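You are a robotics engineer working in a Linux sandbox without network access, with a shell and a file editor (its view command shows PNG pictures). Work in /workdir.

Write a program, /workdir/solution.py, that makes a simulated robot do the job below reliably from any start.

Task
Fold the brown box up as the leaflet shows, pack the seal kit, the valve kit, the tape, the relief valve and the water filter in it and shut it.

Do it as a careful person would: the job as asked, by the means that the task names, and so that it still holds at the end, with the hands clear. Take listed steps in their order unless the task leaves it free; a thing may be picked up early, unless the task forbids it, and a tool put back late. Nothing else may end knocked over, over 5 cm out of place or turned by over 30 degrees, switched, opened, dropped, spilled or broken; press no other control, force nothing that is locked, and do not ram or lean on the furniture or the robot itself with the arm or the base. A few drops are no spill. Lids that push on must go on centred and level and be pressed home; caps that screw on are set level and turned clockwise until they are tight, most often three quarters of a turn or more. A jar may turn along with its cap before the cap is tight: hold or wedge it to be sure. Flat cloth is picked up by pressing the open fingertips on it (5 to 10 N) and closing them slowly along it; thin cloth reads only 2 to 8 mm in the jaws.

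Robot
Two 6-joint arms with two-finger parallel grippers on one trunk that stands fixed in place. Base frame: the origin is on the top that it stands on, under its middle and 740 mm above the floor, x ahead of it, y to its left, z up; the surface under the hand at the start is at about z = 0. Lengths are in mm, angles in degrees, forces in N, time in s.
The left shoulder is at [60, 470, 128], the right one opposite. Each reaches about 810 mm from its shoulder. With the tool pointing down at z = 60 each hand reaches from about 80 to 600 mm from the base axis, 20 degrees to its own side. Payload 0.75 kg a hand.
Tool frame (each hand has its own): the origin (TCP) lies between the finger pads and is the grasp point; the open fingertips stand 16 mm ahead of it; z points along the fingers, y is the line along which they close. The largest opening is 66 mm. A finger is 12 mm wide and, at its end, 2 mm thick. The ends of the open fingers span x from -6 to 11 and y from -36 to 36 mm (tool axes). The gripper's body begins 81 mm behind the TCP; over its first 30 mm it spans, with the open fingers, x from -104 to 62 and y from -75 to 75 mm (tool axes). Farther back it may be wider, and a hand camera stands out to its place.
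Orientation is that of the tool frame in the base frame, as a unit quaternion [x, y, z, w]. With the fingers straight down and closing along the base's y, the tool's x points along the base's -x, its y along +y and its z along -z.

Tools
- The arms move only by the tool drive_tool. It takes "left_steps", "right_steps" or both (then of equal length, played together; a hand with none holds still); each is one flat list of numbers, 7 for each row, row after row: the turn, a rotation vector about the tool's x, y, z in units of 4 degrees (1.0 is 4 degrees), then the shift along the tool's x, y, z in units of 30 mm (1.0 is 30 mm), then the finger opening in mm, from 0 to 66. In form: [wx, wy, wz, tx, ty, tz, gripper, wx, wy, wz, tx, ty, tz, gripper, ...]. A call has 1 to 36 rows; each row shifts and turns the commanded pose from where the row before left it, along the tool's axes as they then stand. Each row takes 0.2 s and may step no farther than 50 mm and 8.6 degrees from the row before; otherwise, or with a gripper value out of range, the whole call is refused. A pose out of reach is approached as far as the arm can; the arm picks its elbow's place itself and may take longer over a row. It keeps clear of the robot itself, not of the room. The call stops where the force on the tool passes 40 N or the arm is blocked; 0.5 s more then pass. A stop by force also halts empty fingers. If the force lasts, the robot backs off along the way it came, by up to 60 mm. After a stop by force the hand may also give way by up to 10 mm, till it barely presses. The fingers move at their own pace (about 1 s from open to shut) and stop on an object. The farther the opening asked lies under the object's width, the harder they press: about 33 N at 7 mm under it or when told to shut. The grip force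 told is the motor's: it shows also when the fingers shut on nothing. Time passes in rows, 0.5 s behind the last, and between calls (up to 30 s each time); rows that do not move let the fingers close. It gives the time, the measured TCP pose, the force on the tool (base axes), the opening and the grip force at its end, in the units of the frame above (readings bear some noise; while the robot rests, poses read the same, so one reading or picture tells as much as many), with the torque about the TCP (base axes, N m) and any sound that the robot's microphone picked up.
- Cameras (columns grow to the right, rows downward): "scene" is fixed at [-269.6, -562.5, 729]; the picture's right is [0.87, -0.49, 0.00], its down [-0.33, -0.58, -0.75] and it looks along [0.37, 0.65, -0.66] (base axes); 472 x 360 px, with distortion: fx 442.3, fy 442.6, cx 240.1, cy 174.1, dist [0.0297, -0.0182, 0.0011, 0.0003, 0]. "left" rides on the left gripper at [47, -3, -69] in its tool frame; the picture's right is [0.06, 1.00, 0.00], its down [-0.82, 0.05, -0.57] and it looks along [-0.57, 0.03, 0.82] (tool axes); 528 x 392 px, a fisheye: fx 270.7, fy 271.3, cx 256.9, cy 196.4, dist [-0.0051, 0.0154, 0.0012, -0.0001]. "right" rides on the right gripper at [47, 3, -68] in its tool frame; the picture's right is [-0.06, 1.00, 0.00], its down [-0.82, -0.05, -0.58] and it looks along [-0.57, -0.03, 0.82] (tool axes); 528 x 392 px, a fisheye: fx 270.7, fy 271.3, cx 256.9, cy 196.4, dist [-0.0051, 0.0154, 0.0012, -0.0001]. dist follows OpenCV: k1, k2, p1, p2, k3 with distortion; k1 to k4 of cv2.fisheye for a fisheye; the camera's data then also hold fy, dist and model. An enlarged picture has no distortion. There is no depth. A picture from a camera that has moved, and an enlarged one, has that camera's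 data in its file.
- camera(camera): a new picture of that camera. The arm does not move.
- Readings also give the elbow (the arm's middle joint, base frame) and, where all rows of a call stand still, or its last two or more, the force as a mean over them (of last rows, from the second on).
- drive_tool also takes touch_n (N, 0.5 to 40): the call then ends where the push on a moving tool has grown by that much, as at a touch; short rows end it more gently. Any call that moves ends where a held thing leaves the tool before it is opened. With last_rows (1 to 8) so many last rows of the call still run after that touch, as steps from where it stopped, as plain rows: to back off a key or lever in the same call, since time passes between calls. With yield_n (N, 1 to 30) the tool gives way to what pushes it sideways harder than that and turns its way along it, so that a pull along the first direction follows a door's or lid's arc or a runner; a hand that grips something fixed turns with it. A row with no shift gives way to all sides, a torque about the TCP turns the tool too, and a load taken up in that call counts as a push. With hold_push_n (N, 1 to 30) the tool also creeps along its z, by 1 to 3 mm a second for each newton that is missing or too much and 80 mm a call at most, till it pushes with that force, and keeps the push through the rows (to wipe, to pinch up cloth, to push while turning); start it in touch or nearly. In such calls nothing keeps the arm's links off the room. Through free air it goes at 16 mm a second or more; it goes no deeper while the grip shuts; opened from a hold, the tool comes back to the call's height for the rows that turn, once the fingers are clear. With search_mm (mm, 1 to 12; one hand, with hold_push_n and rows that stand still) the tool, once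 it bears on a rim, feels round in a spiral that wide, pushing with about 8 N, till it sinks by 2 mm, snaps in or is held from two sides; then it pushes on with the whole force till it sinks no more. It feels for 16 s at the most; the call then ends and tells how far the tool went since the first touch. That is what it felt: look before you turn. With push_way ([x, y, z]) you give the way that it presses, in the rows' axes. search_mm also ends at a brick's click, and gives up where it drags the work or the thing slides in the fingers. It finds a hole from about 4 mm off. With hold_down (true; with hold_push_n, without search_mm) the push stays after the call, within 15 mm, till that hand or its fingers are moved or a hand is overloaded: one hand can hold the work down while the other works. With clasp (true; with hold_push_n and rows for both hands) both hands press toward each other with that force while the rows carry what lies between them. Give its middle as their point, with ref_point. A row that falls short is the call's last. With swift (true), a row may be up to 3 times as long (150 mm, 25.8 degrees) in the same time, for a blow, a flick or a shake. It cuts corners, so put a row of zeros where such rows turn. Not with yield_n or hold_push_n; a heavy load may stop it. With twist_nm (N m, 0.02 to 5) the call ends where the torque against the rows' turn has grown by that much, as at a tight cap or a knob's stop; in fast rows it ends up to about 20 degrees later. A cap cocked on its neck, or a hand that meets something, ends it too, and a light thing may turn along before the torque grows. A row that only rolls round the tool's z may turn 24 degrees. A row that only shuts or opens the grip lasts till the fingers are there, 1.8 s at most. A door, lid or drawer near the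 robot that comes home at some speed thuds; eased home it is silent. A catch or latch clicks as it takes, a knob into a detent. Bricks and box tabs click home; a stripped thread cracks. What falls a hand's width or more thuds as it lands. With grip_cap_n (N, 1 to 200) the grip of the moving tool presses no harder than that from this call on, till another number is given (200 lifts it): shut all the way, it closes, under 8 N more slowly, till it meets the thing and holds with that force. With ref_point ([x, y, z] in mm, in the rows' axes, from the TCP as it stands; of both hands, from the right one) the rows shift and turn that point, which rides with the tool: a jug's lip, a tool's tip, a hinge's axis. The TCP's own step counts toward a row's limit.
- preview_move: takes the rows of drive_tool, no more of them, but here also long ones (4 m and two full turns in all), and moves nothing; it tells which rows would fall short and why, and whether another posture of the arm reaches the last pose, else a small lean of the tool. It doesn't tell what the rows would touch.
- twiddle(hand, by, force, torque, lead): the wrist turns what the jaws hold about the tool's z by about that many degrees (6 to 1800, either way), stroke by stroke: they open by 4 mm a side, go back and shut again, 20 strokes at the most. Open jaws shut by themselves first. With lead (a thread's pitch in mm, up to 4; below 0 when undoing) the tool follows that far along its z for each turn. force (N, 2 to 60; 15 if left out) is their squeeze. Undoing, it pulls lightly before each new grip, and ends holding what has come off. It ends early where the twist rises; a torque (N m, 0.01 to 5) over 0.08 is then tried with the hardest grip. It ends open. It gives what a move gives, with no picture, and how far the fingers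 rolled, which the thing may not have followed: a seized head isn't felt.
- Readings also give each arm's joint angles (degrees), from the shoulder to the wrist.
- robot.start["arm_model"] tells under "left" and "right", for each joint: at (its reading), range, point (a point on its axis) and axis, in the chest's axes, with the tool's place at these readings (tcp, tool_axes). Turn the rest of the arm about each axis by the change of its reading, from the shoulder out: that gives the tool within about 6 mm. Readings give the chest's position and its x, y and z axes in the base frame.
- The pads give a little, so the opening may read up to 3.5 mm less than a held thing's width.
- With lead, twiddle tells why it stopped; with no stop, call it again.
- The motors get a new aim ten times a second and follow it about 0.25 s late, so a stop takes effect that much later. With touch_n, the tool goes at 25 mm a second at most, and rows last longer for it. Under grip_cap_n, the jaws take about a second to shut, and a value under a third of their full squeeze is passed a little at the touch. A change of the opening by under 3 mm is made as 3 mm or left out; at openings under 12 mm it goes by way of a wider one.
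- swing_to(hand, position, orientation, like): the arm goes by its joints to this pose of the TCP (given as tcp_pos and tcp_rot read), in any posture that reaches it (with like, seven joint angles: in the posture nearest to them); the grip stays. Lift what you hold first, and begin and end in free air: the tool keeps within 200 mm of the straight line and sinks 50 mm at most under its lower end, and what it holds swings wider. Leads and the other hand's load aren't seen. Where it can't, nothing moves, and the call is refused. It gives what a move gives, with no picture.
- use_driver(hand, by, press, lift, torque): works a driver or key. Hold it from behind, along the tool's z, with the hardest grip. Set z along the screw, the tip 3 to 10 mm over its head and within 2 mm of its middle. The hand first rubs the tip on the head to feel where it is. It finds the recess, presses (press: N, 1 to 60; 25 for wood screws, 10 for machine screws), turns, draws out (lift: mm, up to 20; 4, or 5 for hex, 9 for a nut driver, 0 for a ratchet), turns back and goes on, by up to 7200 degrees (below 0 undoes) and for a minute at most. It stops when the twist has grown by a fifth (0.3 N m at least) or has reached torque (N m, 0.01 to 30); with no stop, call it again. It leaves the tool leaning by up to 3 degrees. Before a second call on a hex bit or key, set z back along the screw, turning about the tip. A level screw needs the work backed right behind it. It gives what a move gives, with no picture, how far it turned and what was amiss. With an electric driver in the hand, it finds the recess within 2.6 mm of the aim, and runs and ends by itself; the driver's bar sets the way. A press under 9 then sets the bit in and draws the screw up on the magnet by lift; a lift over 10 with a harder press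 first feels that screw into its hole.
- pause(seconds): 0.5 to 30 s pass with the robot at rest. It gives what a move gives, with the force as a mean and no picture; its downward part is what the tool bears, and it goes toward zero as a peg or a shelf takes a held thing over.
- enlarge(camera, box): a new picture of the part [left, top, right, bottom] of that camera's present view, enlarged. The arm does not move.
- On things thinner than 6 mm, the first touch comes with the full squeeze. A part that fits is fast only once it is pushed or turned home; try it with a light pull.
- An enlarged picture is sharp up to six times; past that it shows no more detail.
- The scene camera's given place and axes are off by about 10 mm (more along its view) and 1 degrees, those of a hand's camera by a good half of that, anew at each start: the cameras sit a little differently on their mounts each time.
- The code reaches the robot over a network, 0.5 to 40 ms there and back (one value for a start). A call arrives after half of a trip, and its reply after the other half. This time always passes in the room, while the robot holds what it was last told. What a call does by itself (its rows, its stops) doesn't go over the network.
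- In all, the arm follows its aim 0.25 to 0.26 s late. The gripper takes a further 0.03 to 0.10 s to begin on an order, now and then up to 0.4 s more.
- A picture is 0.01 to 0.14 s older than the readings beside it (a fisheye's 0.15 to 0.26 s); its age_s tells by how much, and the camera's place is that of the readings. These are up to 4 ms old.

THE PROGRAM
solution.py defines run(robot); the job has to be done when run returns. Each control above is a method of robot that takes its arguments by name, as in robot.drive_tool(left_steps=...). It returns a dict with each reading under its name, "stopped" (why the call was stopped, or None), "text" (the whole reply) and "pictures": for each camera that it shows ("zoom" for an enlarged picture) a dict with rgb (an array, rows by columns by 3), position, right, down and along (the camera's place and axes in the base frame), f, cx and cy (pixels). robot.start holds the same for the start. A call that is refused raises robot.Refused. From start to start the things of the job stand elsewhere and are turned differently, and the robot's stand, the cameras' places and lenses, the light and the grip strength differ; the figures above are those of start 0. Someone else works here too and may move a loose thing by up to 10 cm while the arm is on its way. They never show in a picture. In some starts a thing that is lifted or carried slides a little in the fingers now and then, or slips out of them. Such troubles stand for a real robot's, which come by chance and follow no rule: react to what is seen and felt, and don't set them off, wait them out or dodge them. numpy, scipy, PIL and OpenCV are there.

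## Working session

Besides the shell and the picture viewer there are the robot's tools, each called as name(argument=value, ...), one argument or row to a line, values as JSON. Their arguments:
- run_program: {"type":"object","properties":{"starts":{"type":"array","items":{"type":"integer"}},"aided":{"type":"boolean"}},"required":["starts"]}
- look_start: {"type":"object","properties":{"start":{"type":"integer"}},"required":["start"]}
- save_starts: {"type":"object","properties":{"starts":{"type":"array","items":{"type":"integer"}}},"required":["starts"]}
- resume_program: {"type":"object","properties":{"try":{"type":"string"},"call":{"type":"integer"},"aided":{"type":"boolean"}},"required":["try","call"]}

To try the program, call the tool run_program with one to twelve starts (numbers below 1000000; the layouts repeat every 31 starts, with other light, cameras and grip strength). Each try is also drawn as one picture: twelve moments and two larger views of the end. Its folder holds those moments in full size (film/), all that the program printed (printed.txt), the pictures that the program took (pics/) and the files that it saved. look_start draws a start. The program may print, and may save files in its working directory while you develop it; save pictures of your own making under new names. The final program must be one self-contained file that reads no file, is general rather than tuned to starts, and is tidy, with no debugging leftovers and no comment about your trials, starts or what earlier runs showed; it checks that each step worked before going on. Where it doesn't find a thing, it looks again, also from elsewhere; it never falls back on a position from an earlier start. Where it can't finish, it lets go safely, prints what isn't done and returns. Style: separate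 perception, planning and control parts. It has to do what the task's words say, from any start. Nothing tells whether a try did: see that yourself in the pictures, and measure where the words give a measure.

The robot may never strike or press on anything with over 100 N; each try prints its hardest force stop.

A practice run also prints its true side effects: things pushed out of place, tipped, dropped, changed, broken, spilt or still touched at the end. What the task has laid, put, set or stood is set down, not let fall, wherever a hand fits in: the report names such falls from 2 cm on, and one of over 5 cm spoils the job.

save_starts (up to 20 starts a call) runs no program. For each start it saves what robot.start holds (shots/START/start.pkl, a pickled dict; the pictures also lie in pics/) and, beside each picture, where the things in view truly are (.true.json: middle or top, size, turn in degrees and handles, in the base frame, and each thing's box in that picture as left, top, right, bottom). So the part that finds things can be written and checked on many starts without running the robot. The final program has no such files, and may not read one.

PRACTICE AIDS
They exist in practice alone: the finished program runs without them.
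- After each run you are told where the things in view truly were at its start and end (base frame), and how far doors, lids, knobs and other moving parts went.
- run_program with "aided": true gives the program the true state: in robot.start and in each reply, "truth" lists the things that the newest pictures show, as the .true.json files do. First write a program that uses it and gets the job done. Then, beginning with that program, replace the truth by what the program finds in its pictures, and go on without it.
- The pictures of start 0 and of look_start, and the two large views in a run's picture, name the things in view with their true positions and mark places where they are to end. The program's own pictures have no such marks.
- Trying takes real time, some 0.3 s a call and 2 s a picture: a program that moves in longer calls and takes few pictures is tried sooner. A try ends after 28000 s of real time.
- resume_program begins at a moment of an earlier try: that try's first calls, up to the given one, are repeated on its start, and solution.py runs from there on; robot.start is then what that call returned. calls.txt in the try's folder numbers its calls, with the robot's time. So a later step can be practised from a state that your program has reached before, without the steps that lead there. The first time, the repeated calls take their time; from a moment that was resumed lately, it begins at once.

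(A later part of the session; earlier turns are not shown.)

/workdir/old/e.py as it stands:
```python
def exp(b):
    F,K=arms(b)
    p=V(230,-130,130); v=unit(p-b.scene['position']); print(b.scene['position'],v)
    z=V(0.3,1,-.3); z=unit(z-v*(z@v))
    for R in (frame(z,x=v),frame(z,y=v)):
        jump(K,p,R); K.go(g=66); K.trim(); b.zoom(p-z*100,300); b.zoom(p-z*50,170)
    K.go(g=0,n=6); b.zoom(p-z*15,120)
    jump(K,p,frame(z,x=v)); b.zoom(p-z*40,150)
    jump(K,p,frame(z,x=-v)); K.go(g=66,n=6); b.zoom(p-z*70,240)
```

```bash
cd /workdir && wc -l src/*.py dev/*.py && cat src/h_job.py && cat dev/e.py
```

```text
  139 src/a_geometry.py
  183 src/b_models.py
  354 src/c_perception.py
  314 src/e_planning.py
  183 src/f_control.py
  153 src/g_cell.py
  207 src/h_job.py
   56 dev/ctl.py
  120 dev/dbg.py
   13 dev/e.py
   40 dev/fit0.py
   26 dev/kin.py
   98 dev/lib0.py
   16 dev/off.py
    2 dev/s2.py
 1904 total


# ======================================================================================
# The job
# ======================================================================================

class Job:
    """The steps of the leaflet, the packing and the shutting."""

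    def __init__(self, cell):
        self.cell = cell
        self.mirror = np.sign(cell.back.kinematics.shoulder[1])
        self.far, self.near = ("right", "left") if self.mirror > 0 else ("left", "right")
        self.set = 0.58         # share of a held fold that stays

    @property
    def box(self):
        return self.cell.box

    def expect(self, angles):
        self.cell.room.box = self.box.folded(angles)

    def station(self, x, y, yaw):
        """The box at a place that is given as for a lid that points to the robot's left."""
        yaw = self.box.yaw + wrap(90 - self.mirror * (90 - yaw) - self.box.yaw)
        return replace(self.box, x=x, y=self.mirror * y, yaw=yaw)

    def take_stand(self, styles, motion, panel, spots, boxes, spared):
        """Brings one hand over the start of a motion and the other over a spot to hold the box by.

        Gives the hand that is to move, the style of motion that suits it and the other hand's hold.
        """
        cell, motions, plans = self.cell, [motion(style) for style in styles], []
        for folder in (cell.back, cell.front):
            holder = cell.other(folder)
            holds = pressing_aims(boxes[0], panel, spots, holder.kinematics.shoulder)
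            merit, chosen, hold = best_pair(cell.assess(folder, motions, boxes[:1]),
                                            cell.assess(holder, [[aim] for aim in holds], boxes, spared))
            plans.append((merit, chosen, folder, holder, holds[hold]))
            if merit > 12:
                break
        merit, chosen, folder, holder, hold = max(plans, key=lambda plan: plan[0])
        if merit < 1:
            raise Trouble("the hands have no room to work together")
        cell.travel({folder: motions[chosen][0], holder: hold.moved(20 * Z)})
        folder.trim()
        holder.trim()
        return folder, styles[chosen], hold

    def hold(self, holder, aim, press):
        holder.follow([aim.moved(3 * Z), aim.moved(ZERO, speed=20), aim.moved(ZERO, force=-press * Z)])

    def work(self, folder, aims, speed=60.0):
        """Moves the folding hand while the holding hand leans against its push."""
        holder = self.cell.other(folder)
        steps = folder.steps_along(aims, speed)
        against = [(holder.q, replace(holder.aim, force=holder.aim.force * Z - aim.force * vec(0.55, 0.55, 0)))
                   for _, aim in steps]
        return play({folder: steps, holder: against})

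    def withdraw(self, heights):
        """Lifts hands straight up to the given heights."""
        play({arm: arm.steps_along([arm.aim.moved(ZERO), arm.aim.moved(max(0, z - arm.aim.point[2]) * Z)], 100)
              for arm, z in heights.items()})

    def lift_edge(self, folder, aims):
        """Runs `lifting_aims` at the height at which the finger feels the table, and lets go."""
        folder.follow([aims[0].moved(5 * Z), aims[0]])
        level = np.clip(folder.miss()[2], -2, 3) * Z
        show(folder, "down")
        self.work(folder, [replace(aims[1], point=aims[1].point + level)])
        show(folder, "push")
        self.work(folder, [replace(aim, point=aim.point + level) for aim in aims[2:]])
        show(folder, "lift")
        self.work(folder, [aim.moved(12 * unit(aims[0].point - aims[1].point)) for aim in aims[:3:-1]], 90)

    def overfold(self, folder, aims, seconds=8.0):
        """Runs a fold, holds it until it has set and backs off along the same way."""
        self.work(folder, aims)
        show(folder, "over")
        for _ in range(3):
            self.cell.wait(seconds / 3 - 0.7)
            folder.trim()
            self.work(folder, aims[-1:])
        show(folder, "held")

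    def fold_side(self, name):
        """Leaflet step 2."""
        cell, panel = self.cell, PANELS[name]

        def lifting(style):
            return lifting_aims(self.box, name, name, *style, 48, 20)

        def motion(style):
            return ([lifting(style)[0].moved(25 * Z)] + lifting(style)[::4]
                    + folding_aims(self.box.folded({name: 24}), name, *style, 146)[::3])

        spots = [panel.spot(-inside, along, CARD) for inside in (105, 120, 135, 150) for along in (-15, 0, 15)]
        folder, style, hold = self.take_stand(list(itertools.product((0, -15, 15), (1, -1))), motion, "base", spots,
                                              [self.box, self.box.folded({name: 146})], [])
        holder = cell.other(folder)
        self.hold(holder, hold, 28)
        cell.measure()
        for _ in range(6):
            if self.box.angles[name] < 15:
                self.lift_edge(folder, lifting(style))
                self.expect({name: 19})
            else:
                aims = folding_aims(self.box, name, *style, 146)
                outward = self.box.axes @ vec(*panel.outward, 0)
                folder.follow([aims[0].moved(12 * outward + 12 * Z)], rest=3)
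                self.overfold(folder, [aims[0].moved(7 * outward)] + aims)
                self.expect({name: self.set * 146})
                self.work(folder, [aim.moved(4 * outward) for aim in folding_aims(self.box, name, *style, 146)[::-3]]
                          + [folding_aims(self.box, name, *style, 146)[0].moved(12 * outward + 30 * Z)], 90)
            cell.measure([name])
            if self.box.angles[name] > 62:
                self.withdraw({holder: 25, folder: 75})
                return
        raise Trouble(f"the {name} does not stand")

    def fold_ear(self, name, angle):
        """Leaflet step 3."""
        cell, box, wall = self.cell, self.box, PANELS[name].parent
        up = vec(*PANELS[wall].outward, 0)

        def turning(grip, angles):
            return [carried(grip, box, box.folded({name: angle, wall: 86}), name) for angle in angles]

        def motion(grip):
            return [grip.backed(40)] + turning(grip, np.linspace(box.angles[name], angle, 6))

        spots = [vec(x, y, CARD) for x in (-45, -20, 0, 20, 45) for y in (-55, -20, 15, 50)]
        grips = pinching_aims(box, name, [PANELS[name].spot(38, 0) + 2 * up], -up)
        folder, grip, hold = self.take_stand(grips, motion, "base", spots, [box, box.folded({name: angle})], STANDING)
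        holder = cell.other(folder)
        self.hold(holder, hold, 10)
        folder.follow([grip])
        folder.grip(0, grip_cap_n=10)
        show(folder, "grip")
        self.overfold(folder, turning(grip, np.linspace(box.angles[name], angle, 22)), 6.0)
        folder.follow(turning(grip, np.linspace(angle, self.set * angle, 10)))
        folder.grip(grip.gap, grip_cap_n=200)
        self.expect({name: self.set * angle})
        play({folder: folder.steps_along([folder.aim.backed(45)], 100),
              holder: holder.steps_along([hold, hold.moved(20 * Z)])})
        cell.measure([name], [wall])

    def fold_front(self):
        """Leaflet steps 4 to 6."""
        cell = self.cell

        def lifting(side):
            if self.box.point("inner", PANELS["inner"].spot(50, 0))[2] < 5:
                return lifting_aims(self.box, "front", "inner", 0, side, 42, 11)
            return lifting_aims(self.box, "front", "inner", 0, side, 84, 5, lean=26)

        def motion(side):
            return [lifting(side)[0].moved(25 * Z)] + lifting(side)[::4] + rolling_aims(self.box.folded({"front": 38}), side)[::3]

        spots = [vec(x, y, CARD) for x in (-55, -30, 0, 30, 55) for y in (20, 35, 45)]
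        folder, side, hold = self.take_stand((1, -1), motion, "base", spots, [self.box], STANDING)
        holder = cell.other(folder)
        self.hold(holder, hold, 26)
        cell.measure()
        for _ in range(4):
            if self.box.angles["front"] > 30:
                break
            self.lift_edge(folder, lifting(side))
            self.expect({"front": 40 if self.box.angles["front"] > 3 else 9})
            cell.measure(["front"])
        checkpoint(cell, "lifted")

    def slide(self, wall, *places):
        """Takes the box by a standing wall and slides it through the places."""
        cell, arm, box = self.cell, self.cell.back, self.box
        grips = pinching_aims(box, wall, [PANELS[wall].spot(31, along) for along in (0, -30, 30)],
                              -vec(*PANELS[wall].outward, 0))
        motions = [[grip.backed(45), grip] + [carried(grip, box, there.folded({wall: 89}), wall) for there in places]
                   for grip in grips]
        merits = cell.assess(arm, motions)[0]
        above, grip, *way = motions[merits.argmax()]
        note("slide", round(merits.max(), 1))
        cell.travel({arm: above, cell.front: cell.resting(cell.front)})
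        arm.trim()
        arm.follow([grip])
        arm.grip(0)
        show(arm, "grip")
        arm.follow([aim.moved(2 * Z, gap=None) for aim in (grip, *way)], 70)
        show(arm, "slid")
        arm.grip(grip.gap)
        cell.room.box = places[-1]
        arm.shift(-45 * arm.aim.tool[:, 2], 100)
        cell.measure([], [wall], 8)

    def slide_to(self, x, y, rising):
        self.slide(f"{self.far} side", berth(self.cell.room, self.station(x, y, 0), STANDING + rising))

    def steps(self):
        """What is to be done, in order."""
        near, far = self.near, self.far
        ears = [f"{near} front ear", f"{near} back ear", f"{far} back ear", f"{far} front ear"]
        return [(f"fold the {far} side up", partial(self.fold_side, f"{far} side")),
                ("slide the blank clear of the mast", partial(self.slide_to, 168, 210, [])),
                (f"fold the {near} side up", partial(self.fold_side, f"{near} side")),
                *[(f"fold the {ear} in", partial(self.fold_ear, ear, 147)) for ear in ears],
                ("slide the front within reach", partial(self.slide_to, 170, 165, ["front", "inner"]))]
def exp(c,at):
    if at=='s2': c.room.box=c.box.folded({n:a for n,a in true_angles().items() if 'ear' in n})
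    j=go(c,at)
    if at!='lifted': j.fold_front()
    F=c.front; side=int(np.sign(F.aim.tool[:,1]@c.box.axes@-Y))
    r=rolling_aims(c.box,side); out=c.box.axes@-Y
    c.travel({F:r[0].moved(14*out+5*Z)}); F.trim(); F.follow([r[0].moved(7*out)])
    j.work(F,r[:6]); peek(c,F,'up')
    for i in range(6,22,2):
        j.work(F,r[i:i+2],30); peek(c,F,10*i-35)
    F.follow([replace(F.aim,point=c.box.at(0,-78,18),contact=TIP,gap=0)],30,rest=4); peek(c,F,'sq')
    F.grip(30); peek(c,F,'open')
    checkpoint(c,'front')
```

```bash
cd /workdir && cat src/e_planning.py src/b_models.py
```

```text
# ======================================================================================
# Planning
# ======================================================================================

AMPLE = 18.0        # more free space than this round an arm counts for nothing


@dataclass(frozen=True)
class Aim:
    """The tool's point `contact` is to be at `point`, pushing with `force`; gap None keeps the grip."""
    point: np.ndarray
    tool: np.ndarray
    gap: float = None
    force: np.ndarray = field(default_factory=ZERO.copy)
    contact: np.ndarray = field(default_factory=TIP.copy)
    speed: float = None

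    @property
    def tcp(self):
        return self.point - self.tool @ self.contact

    def moved(self, shift, **changes):
        """The same aim shifted, and without force or speed of its own unless they are given."""
        return replace(self, **{"point": self.point + shift, "force": ZERO, "speed": None, **changes})

    def backed(self, by, **changes):
        """The same aim drawn back along the fingers."""
        return self.moved(-by * self.tool[:, 2], **changes)


def posture(roll, lean=0.0, toward=0.0):
    """The downward tool, rolled about the vertical, its fingers then leant toward a bearing."""
    return turn(turn(Z, toward) @ -Y, lean) @ turn(Z, roll) @ DOWN


def segment_distance(points, start, end):
    share = np.clip((points - start) @ (end - start) / ((end - start) ** 2).sum(), 0, 1)
    return np.linalg.norm(points - start - share[..., None] * (end - start), axis=-1)


@dataclass
class Room:
    """What stands on the table, as far as it is known."""
    shoulders: list
    box: Box = None
    leaflet: Placed = None
    board: Placed = None

    def distance(self, points):
        """Distance from everything that must not be touched: camera mast, leaflet and spares."""
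        return np.minimum.reduce([
            self.things_distance(points), segment_distance(points, vec(0, 0, 60), vec(-170, 0, 700)) - 36,
            np.maximum(np.hypot(points[..., 0], points[..., 1]) - 48, points[..., 2] - 55)])

    def things_distance(self, points):
        nearest = np.full(points.shape[:-1], 1e3)
        if self.leaflet:
            local = self.leaflet.local(points)
            face = (local - vec(0, -LEAFLET[1], 0)) @ unit(vec(0, -LEAFLET[2], 2 * LEAFLET[1]))
            nearest = np.minimum(nearest, np.maximum(block_distance(local, LEAFLET * vec(-1, -1, 0), LEAFLET), face))
        for size in (BOARD, LOAD) if self.board else ():
            nearest = np.minimum(nearest, block_distance(self.board.local(points), size * vec(-1, -1, 0), size))
        return nearest

    def plinth_distance(self, points):
        """Distance from the arms' own turrets and base plates."""
        nearest = np.full(points.shape[:-1], 1e3)
        for shoulder in self.shoulders:
            local = points - shoulder * vec(1, 1, 0)
            nearest = np.minimum.reduce([
                nearest, segment_distance(local, ZERO, shoulder * Z) - 66,
                np.maximum(np.hypot(local[..., 0], local[..., 1]) - 108, local[..., 2] - 20),
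                block_distance(local, vec(-200, -55, 0), vec(0, 55, 65))])
        return nearest


class Planner:
    """Finds postures and ways for one arm among the things on the table and the other arm."""

    def __init__(self, arm, room, other_balls=None):
        self.arm, self.room, self.other_balls = arm, room, other_balls

    def clearance(self, q, gap, box=None, spared=None):
        """Free space round the arm for each row of joint angles.

        With `spared`, the fingers are at work: they may touch the table and all panels but those.
        """
        centres, radii = self.arm.balls(np.atleast_2d(q), gap)
        box, fingers = box or self.room.box, 2 * len(FINGER_BALLS)
        free = np.minimum(centres[..., 2], box.distance(centres))
        if spared is not None:
            free[:, :fingers] = box.distance(centres[:, :fingers], spared) + 8
        free = np.minimum(free, self.room.distance(centres))
        free[:, :-LINK_BALLS] = np.minimum(free, self.room.plinth_distance(centres))[:, :-LINK_BALLS]
        if self.other_balls:
            between = cdist(centres.reshape(-1, 3), self.other_balls[0]) - self.other_balls[1]
            free = np.minimum(free, between.min(1).reshape(free.shape) - 5)
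        return (free - radii).min(1)

    def ease(self, q):
        """For each row of joint angles, a penalty for awkward joints, in mm of free space."""
        room = self.arm.kinematics.room(q)
        awkward = np.maximum(12 - room, 0) + np.maximum(30 - q[:, 4], 0) + np.maximum(50 - q[:, 2], 0)
        return np.where((room < 2) | (q[:, 4] < 12), -100.0, -0.2 * awkward - 0.01 * np.abs(q[:, 3]))

    def assess(self, motions, boxes, spared=()):
        """For motions of equally many aims: their merits, and the balls that the arm sweeps."""
        count = len(motions[0])
        q = self.arm.joints_for([aim for motion in motions for aim in motion])
        merits = self.ease(q).reshape(-1, count).min(1)
        q = q.reshape(-1, count, 6)
        merits -= 100 * (np.abs(np.diff(q, axis=1)).max((1, 2), initial=0) > 120)
        merits -= 0.01 * np.abs(q[:, 0] - self.arm.q).sum(1)
        free, swept = np.full(len(motions), AMPLE), []
        for k, aim in enumerate(motions[0]):
            gap = self.arm.gap if aim.gap is None else aim.gap
            for box in boxes:
                free = np.minimum(free, self.clearance(q[:, k], gap, box, spared))
            swept.append(self.arm.balls(q[:, k], gap))
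        return merits + free, np.concatenate([c for c, _ in swept], 1), np.concatenate([r for _, r in swept])

    def route(self, goal, gap):
        """Joint angles to pass through on a free way to the goal, or None."""
        start = self.arm.q
        if self.clearance(goal, gap)[0] < -3:
            return None
        needed = min(25.0, self.clearance([start, goal], gap).min() - 2)
        random = np.random.default_rng(0)
        ways = [[start, goal]]
        lifts = (0, 40, 90, 160, 240)
        for before, after in itertools.product(lifts, lifts):
            ways.append([start, self.raised(start, before), self.raised(goal, after), goal])
        for _ in range(150):
            middle = self.raised((start + goal) / 2, 120) + random.normal(size=6) * vec(20, 25, 25, 15, 25, 30)
            ways.append([start, self.raised(start, random.uniform(0, 120)), middle,
                         self.raised(goal, random.uniform(0, 120)), goal])
        ways.sort(key=lambda way: np.linalg.norm(np.diff(way, axis=0) * vec(1, 1, 1, .3, .4, .2), axis=1).sum())
        best, most = None, -np.inf
        for way in ways:
            q = np.vstack([np.linspace(a, b, 2 + int(np.abs((b - a) * vec(1, 1, 1, .5, .5, .3)).max() / 2.5))
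                           for a, b in zip(way, way[1:])])
            if self.arm.kinematics.room(q).min() < min(0, self.arm.kinematics.room(start)):
                continue
            if self.clearance(q[::5], gap).min() > most and self.clearance(q, gap).min() > most:
                best, most = way, self.clearance(q, gap).min()
                if most >= needed:
                    break
        return best if most >= min(needed, 4) else None

    def raised(self, q, height):
        """The same wrist angles with the wrist so much higher."""
        tcp, tool = self.arm.kinematics.forward(q)
        higher = self.arm.kinematics.inverse(tcp + height * Z, tool, q)
        if self.arm.kinematics.room(higher) > 2 and higher[4] > 12:
            return higher
        return q - vec(0, height / 10, 0, 0, 0, 0)

    def lookouts(self, mount, targets, distances, count=400):
        """Free postures from which the hand's camera sees one of the targets."""
        random = np.random.default_rng(1)
        place, axes = mount
        gaze = axes @ unit(vec(0, -0.3, 1))     # above the fingers, which fill the picture's foot
        aims = []
        for _ in range(count):
            target = targets[random.integers(len(targets))]
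            away = target - self.arm.kinematics.shoulder
            bearing = atan2(away[1], away[0])
            tool = posture(bearing + random.uniform(-110, 110), random.uniform(0, 50),
                           bearing + random.uniform(-130, 130))
            aims.append(Aim(target, tool, contact=place + random.uniform(*distances) * gaze))
        q = self.arm.joints_for(aims)
        steep = np.array([(aim.tool @ gaze)[2] < -0.6 for aim in aims])
        q = q[steep & (self.arm.kinematics.room(q) > 10) & (q[:, 4] > 22) & (np.abs(q[:, 3]) < 70)]
        for share in np.linspace(1, 0.2, 6):
            q = q[self.clearance(self.arm.q + share * (q - self.arm.q), OPEN) > 35 * share] if len(q) else q
        return q


def spread_out(postures, count):
    """So many of the postures as unlike each other as can be, in the order of their roll."""
    scaled = postures * vec(2, 2, 2, 1.5, 1.5, 0.5)
    chosen = [np.linalg.norm(scaled - scaled.mean(0), axis=1).argmin()]
    while len(chosen) < min(count, len(postures)):
        chosen.append(cdist(scaled, scaled[chosen]).min(1).argmax())
    return sorted(postures[chosen], key=lambda q: q[5])


def best_pair(first, second):
    """Merit and indices of the best motions of two arms that keep clear of each other."""
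    (merits, centres, radii), (other_merits, other_centres, other_radii) = first, second
    others = np.argsort(-other_merits)[:300]
    best = -np.inf, 0, 0
    for index in np.argsort(-merits)[:12]:
        apart = (cdist(other_centres[others].reshape(-1, 3), centres[index]) - radii).min(1)
        apart = np.minimum((apart.reshape(len(others), -1) - other_radii).min(1) - 5, AMPLE)
        parts = np.array([np.full(len(others), merits[index]), other_merits[others], apart])
        total = parts.min(0) + 0.3 * (parts.mean(0) - parts.min(0))
        best = max(best, (total.max(), index, others[total.argmax()]))
    note("pair", round(best[0], 1), round(merits[best[1]], 1), round(other_merits[best[2]], 1))
    return best


def facing(fingers, closing):
    """The tool whose fingers point one way and close along another."""
    return np.column_stack([np.cross(closing, fingers), closing, fingers])


def across(box, panel, lean, side):
    """The tool that closes across a panel's crease, its fingers leaning toward the box's middle."""
    outward = box.axes @ vec(*PANELS[panel].outward, 0)
    return facing(-Z * cos(lean) - outward * sin(lean), side * (outward * cos(lean) - Z * sin(lean)))


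def pressing_aims(box, panel, spots, shoulder):
    """Ways to press a panel down with both open fingertips at one of the spots."""
    aims = []
    for spot, lean, aside, roll in itertools.product(spots, (10, 22, 34, 46), range(-75, 76, 25), (0, 180)):
        point = box.point(panel, spot) + 4.75 * sin(lean) * Z
        toward = atan2(*(point - shoulder)[1::-1]) + aside
        aims.append(Aim(point, posture(toward + roll, lean, toward), OPEN))
    return aims


def lever(crease, spot):
    return (spot - PANELS[crease].spot(0, 0)) @ vec(*PANELS[crease].outward, 0)


def lifting_aims(box, crease, panel, along, side, angle, squeeze, lean=12):
    """One open finger is set on the table at a panel's edge, pressed against it and taken up with it."""
    edge = PANELS[panel].spot(PANELS[panel].width(along), along)
    start, outward = box.point(panel, edge), box.axes @ vec(*PANELS[panel].outward, 0)
    contact = TIP + side * OPEN / 2 * Y + start[2] / cos(lean + 6) * vec(0, 0.1 * side, -1)
    down = Aim(start, across(box, panel, lean, side), OPEN, -10 * Z - squeeze * outward, contact, 10)
    aims = [down.moved((6 + start[2] * sin(lean + 6)) * outward, force=-10 * Z, speed=15), down]
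    for bend in np.linspace(0, angle - box.angles[crease], 9)[1:]:
        bent = box.folded({crease: box.angles[crease] + bend})
        out, inner = bent.directions(panel)
        force = (min(1, bend / 20) * 0.8 * PANELS[crease].moment / lever(crease, edge) * inner
                 - squeeze * np.clip(2 - bend / 40, 0, 1) * out)
        aims.append(replace(down, point=bent.point(panel, edge), force=force, speed=15 + 2 * start[2]))
    return aims


def pushing_aim(box, panel, along, side, lean, gap, force):
    """The back of a finger behind a panel's free edge."""
    out, inner = box.directions(panel)
    edge, tool = box.point(panel, PANELS[panel].spot(PANELS[panel].width(along), along)), across(box, panel, lean, side)
    back = -tool[:, 2] * cos(22) - side * tool[:, 1] * sin(22)
    up = back if back @ inner > 0 else out
    overlap = min(14, (edge[2] - 1) / max(up[2], 0.01))
    return Aim(edge - overlap * up, tool, gap, force, TIP - (gap / 2 + 1.3) * side * Y)


def folding_aims(box, panel, along, side, angle):
    """Shut fingers take a panel from where it stands round to the angle."""
    start, push, aims = box.angles[panel], PANELS[panel].moment / (PANELS[panel].width(along) - 10), []
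    for now in np.linspace(start, angle, 10):
        bent = box.folded({panel: now})
        out, inner = bent.directions(panel)
        force = push * ((min(1, (now - start) / 25) + max(0, now - 135) / 20) * inner - max(0, 1.6 - now / 50) * out)
        aims.append(pushing_aim(bent, panel, along, side, min(22, 11 + now / 6), 0.0, force))
    return aims


def rolling_aims(box, side):
    """One finger pushes the front wall up and takes the inner wall over and down; the other closes in behind."""
    aims = []
    for share in np.linspace(0, 1, 6):
        bent = box.folded({"front": box.angles["front"] * (1 - share) + 86 * share})
        aims.append(pushing_aim(bent, "inner", 0, side, 14, OPEN, 2 * share * bent.directions("inner")[1]))
    for bend in range(15, 166, 10):
        rim = min(90, max(bend / 2, bend - 13))
        bent = box.folded({"front": 88 if bend < 110 else 90, "rim": rim, "inner": bend - rim})
        gap = box.local(bent.point("inner", PANELS["inner"].spot(37, 0)))[1] + 84 + max(0, 120 - bend)
        force = np.interp(bend, (15, 75, 115, 145), (3, 6, 6, 0)) * unit(bent.directions("inner")[1] - Z / 2)
        aims.append(pushing_aim(bent, "inner", 0, side, 14 - bend / 20, min(OPEN, gap), force))
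    return aims


def pinching_aims(box, panel, spots, inward, leans=(0, -15, 15, -30, 30)):
    """Ways to take a panel between the fingertips at one of the spots, coming in along `inward`."""
    rotation = box.frames[panel][0]
    return [Aim(box.point(panel, spot + CARD / 2 * Z), rotation @ facing(turn(Z, lean) @ inward, side * Z), 26.0)
            for spot, lean, side in itertools.product(spots, leans, (1, -1))]


def carried(aim, box, there, panel="base"):
    """The aim of a hand that holds a panel, once the box has got there."""
    (rotation, shift), (new_rotation, new_shift) = box.frames[panel], there.frames[panel]
    change = new_rotation @ rotation.T
    return Aim(change @ (aim.point - shift) + new_shift, change @ aim.tool, contact=aim.contact)


def berth(room, wish, rising, spots=()):
    """A place near the wished one where the box is clear of things.

    Flat card slides under the robot's feet: only the `rising` panels and the fingers' `spots`
    (base frame) have to be clear of those.
    """
    points = np.vstack([EDGES.place(wish)[0][::5], *spots, wish.point("base", vec(108, -83, 0)),
                        wish.point("base", vec(-108, -83, 0))])
    high = np.ones(len(points), bool)
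    high[:len(EDGES.panel[::5])] = np.isin(np.array(list(PANELS))[EDGES.panel[::5]], rising)
    changes = np.array(list(itertools.product(range(-42, 43, 6), range(-60, 61, 6), range(-12, 13, 4))), float)
    middle = wish.at(0, 0, 0)
    places = (np.einsum("nij,pj->npi", turn(Z, changes[:, 2]), points - middle)
              + middle + (changes * vec(1, 1, 0))[:, None])
    free = np.minimum.reduce([room.things_distance(places).min(1) + 7, room.distance(places[:, high]).min(1),
                              room.plinth_distance(places[:, high]).min(1)])
    best = (np.minimum(free, 14) - 0.05 * np.linalg.norm(changes * vec(1, 1, 3), axis=1)).argmax()
    note("berth", changes[best], round(free[best]))
    return replace(wish.moved(changes[best] * vec(1, 1, 0)), yaw=wish.yaw + changes[best, 2])


# Balls (x, y, z, radius) that cover the hand's body in the tool frame, and one finger's at gap 0.
BODY_BALLS = np.array(
    [(0, y, -95, 22) for y in (-58, -29, 0, 29, 58)]
    + [(50, 0, -74, 14), (30, 0, -82, 12), (-82, 0, -103, 27), (-62, 0, -115, 24),
       (-35, 0, -110, 18), (-3, 0, -130, 27), (0, 0, -165, 35), (0, 0, -200, 38)], float)
FINGER_BALLS = np.array(
    [(3 - back / 22 + side * spread, 0.75 + 0.255 * min(back, 55), 16 - back, radius)
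     for back, spread, radius in ((3, 3, 3), (9, 4, 4), (17, 4.5, 5.5), (28, 6.5, 7), (42, 9, 9),
                                  (56, 13, 11), (70, 14, 11), (86, 8, 12))
     for side in (-1, 1)])
LINK_BALLS = 12


def arm_balls(kinematics, q, gap):
    """Centres and radii of balls that cover the fingers, the hand and the arm, in this order."""
    finger = FINGER_BALLS + vec(0, gap / 2, 0, 0)
    hand = np.vstack([finger, finger * vec(1, -1, 1, 1), BODY_BALLS])
    elbow, wrist, tcp, tool, _ = kinematics.links(q)
    elbow, wrist = elbow[..., None, :], wrist[..., None, :]
    along = np.linspace(0.15, 1, 6)[:, None]
    centres = np.concatenate([tcp[..., None, :] + hand[:, :3] @ np.swapaxes(tool, -1, -2),
                              wrist + along * (elbow - wrist),
                              elbow + along * (kinematics.shoulder - elbow)], -2)
    return centres, np.r_[hand[:, 3], np.full(6, 34.0), np.full(6, 45.0)]


CARD = 3.0          # thickness of the card


@dataclass(frozen=True)
class Panel:
    """A rigid part of the blank, in the flat blank's frame: x to its right, y toward its lid."""
    parent: str
    hinge: tuple            # a point of its crease
    outward: tuple          # direction from the crease across the panel
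    outline: tuple

    @property
    def axis(self):
        return vec(self.outward[1], -self.outward[0], 0)

    @property
    def moment(self):
        """What it takes to fold the crease, in N mm."""
        return 1.7 * np.ptp(np.array(self.outline) @ self.axis[:2])

    def spot(self, out, along, z=0.0):
        """A point so far out from the crease and along it; z is 0 on the outer face."""
        return vec(*self.hinge, z) + out * vec(*self.outward, 0) + along * self.axis

    def width(self, along):
        outs = np.arange(1, 160, 0.5)
        return outs[(outline_distance(self.outline, self.spot(outs[:, None], along)) > 0).argmax()] - 0.25


def make_panels():
    def whole(half):
        return tuple(half) + tuple((-x, y) for x, y in reversed(half))

    panels = {
        "base": Panel("", (0, 0), (0, 1), whole([(106.5, -81.5), (106.5, 81.5)])),
        "front": Panel("base", (0, -81.5), (0, -1), whole([(108, -134.6), (108, -81.5)])),
        "rim": Panel("front", (0, -134.6), (0, -1), whole([(103.5, -141.5), (103.5, -134.6)])),
        "inner": Panel("rim", (0, -141.5), (0, -1), whole(
            [(41.5, -192.1), (44, -195.1), (73.5, -195.1), (76.5, -192.1), (100.3, -192.1),
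             (103.4, -141.5)])),
        "back": Panel("base", (0, 81.5), (0, 1), whole([(106.2, 81.5), (106.2, 134.6)])),
        "lid": Panel("back", (0, 134.6), (0, 1), whole([(102.3, 134.6), (102.3, 287.7)])),
        "flap": Panel("lid", (0, 287.7), (0, 1), whole([(96.5, 287.7), (85, 332)])),
    }
    side = [(106.5, -78.5), (159.5, -78.5), (159.5, 78.5), (106.5, 78.5)]
    ear = [(110, 78.5), (157.5, 78.5), (157.5, 118.3), (147.5, 137.7), (110, 137.7)]
    wing = [(102.3, 141.2), (111, 143), (119.3, 148.3), (128.3, 158), (137.8, 172.5), (146.6, 190),
            (146.6, 263.3), (102.3, 280.6)]
    for name, s in (("right", 1), ("left", -1)):
        panels[f"{name} side"] = Panel(
            "base", (s * 106.5, 0), (s, 0), tuple((s * x, y) for x, y in side))
        panels[f"{name} wing"] = Panel(
            "lid", (s * 102.3, 215), (s, 0), tuple((s * x, y) for x, y in wing))
        for end, e in (("back", 1), ("front", -1)):
            panels[f"{name} {end} ear"] = Panel(
                f"{name} side", (s * 134, e * 78.5), (0, e), tuple((s * x, e * y) for x, y in ear))
    return panels


PANELS = make_panels()
HINGES = [name for name in PANELS if name != "base"]
STANDING = [name for name in HINGES if "side" in name or "ear" in name]
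SLOTS = [((s * 40.3, -77.3), (s * 77.2, -77.3), (s * 77.2, -72.7), (s * 40.3, -72.7)) for s in (1, -1)]


def outline_distance(outline, points):
    """Distance of points in a plane from a polygon's border, negative inside."""
    start = np.array(outline)
    step = np.roll(start, -1, 0) - start
    dx, dy = points[..., None, 0] - start[:, 0], points[..., None, 1] - start[:, 1]
    share = np.clip((dx * step[:, 0] + dy * step[:, 1]) / (step ** 2).sum(1), 0, 1)
    distance = np.hypot(dx - share * step[:, 0], dy - share * step[:, 1]).min(-1)
    crossed = ((dy < 0) != (dy < step[:, 1])) & ((dx * step[:, 1] - dy * step[:, 0]) * step[:, 1] < 0)
    return np.where(crossed.sum(-1) % 2, -distance, distance)


@dataclass(frozen=True)
class Placed:
    """Something that stands on the table."""
    x: float
    y: float
    yaw: float

    @property
    def axes(self):
        return turn(Z, self.yaw)

    def at(self, x, y, z):
        """A point of its own frame, in the base frame."""
        return vec(self.x, self.y, 0) + self.axes @ vec(x, y, z)

    def local(self, points):
        return (points - vec(self.x, self.y, 0)) @ self.axes


@dataclass(frozen=True)
class Box(Placed):
    """Where the box stands, how far each crease is folded and how far its front is tipped up."""
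    angles: dict = field(default_factory=lambda: dict.fromkeys(HINGES, 0.0))
    tip: float = 0.0
    z: float = 0.0

    def folded(self, angles):
        return replace(self, angles={**self.angles, **angles})

    def tipped(self, by, about):
        """The box rocked on the crease of the panel `about`."""
        crease = vec(*PANELS[about].hinge, CARD / 2)
        box = replace(self, tip=self.tip + by)
        return box.moved(self.point(about, crease) - box.point(about, crease))

    def moved(self, shift):
        return replace(self, x=self.x + shift[0], y=self.y + shift[1], z=self.z + shift[2])

    @cached_property
    def frames(self):
        """For each panel the rotation and shift from the flat blank's frame to the base frame."""
        pivot, tipped = vec(*PANELS["back"].hinge, CARD / 2), self.axes @ turn(X, -self.tip)
        frames = {"base": (tipped, self.at(*pivot) + self.z * Z - tipped @ pivot)}
        for name in HINGES:
            panel = PANELS[name]
            rotation, shift = frames[panel.parent]
            own = rotation @ turn(panel.axis, self.angles[name])
            frames[name] = own, shift + (rotation - own) @ vec(*panel.hinge, CARD / 2)
        return frames

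    def point(self, panel, flat):
        """Where a point of the flat blank is now."""
        rotation, shift = self.frames[panel]
        return flat @ rotation.T + shift

    def directions(self, panel):
        """Away from the panel's crease, and out of its inner face."""
        rotation = self.frames[panel][0]
        return rotation @ vec(*PANELS[panel].outward, 0), rotation[:, 2]

    def distance(self, points, panels=PANELS):
        """Distance of points from the card."""
        nearest = np.full(points.shape[:-1], 1e3)
        for name in panels:
            rotation, shift = self.frames[name]
            corners = np.array(PANELS[name].outline)
            low, high = vec(*corners.min(0), 0), vec(*corners.max(0), CARD)
            nearest = np.minimum(nearest, block_distance((points - shift) @ rotation, low, high))
        return nearest


def block_distance(points, low, high):
    beyond = np.maximum(low - points, points - high)
    return np.sqrt((np.maximum(beyond, 0) ** 2).sum(-1)) + np.minimum(beyond.max(-1), 0)


LEAFLET = vec(210, 96, 265)     # half width, half depth and height of the leaning leaflet
BOARD = vec(110, 150, 12)       # the same of the board
LOAD = vec(88, 128, 36)         # and of the spares on it
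```

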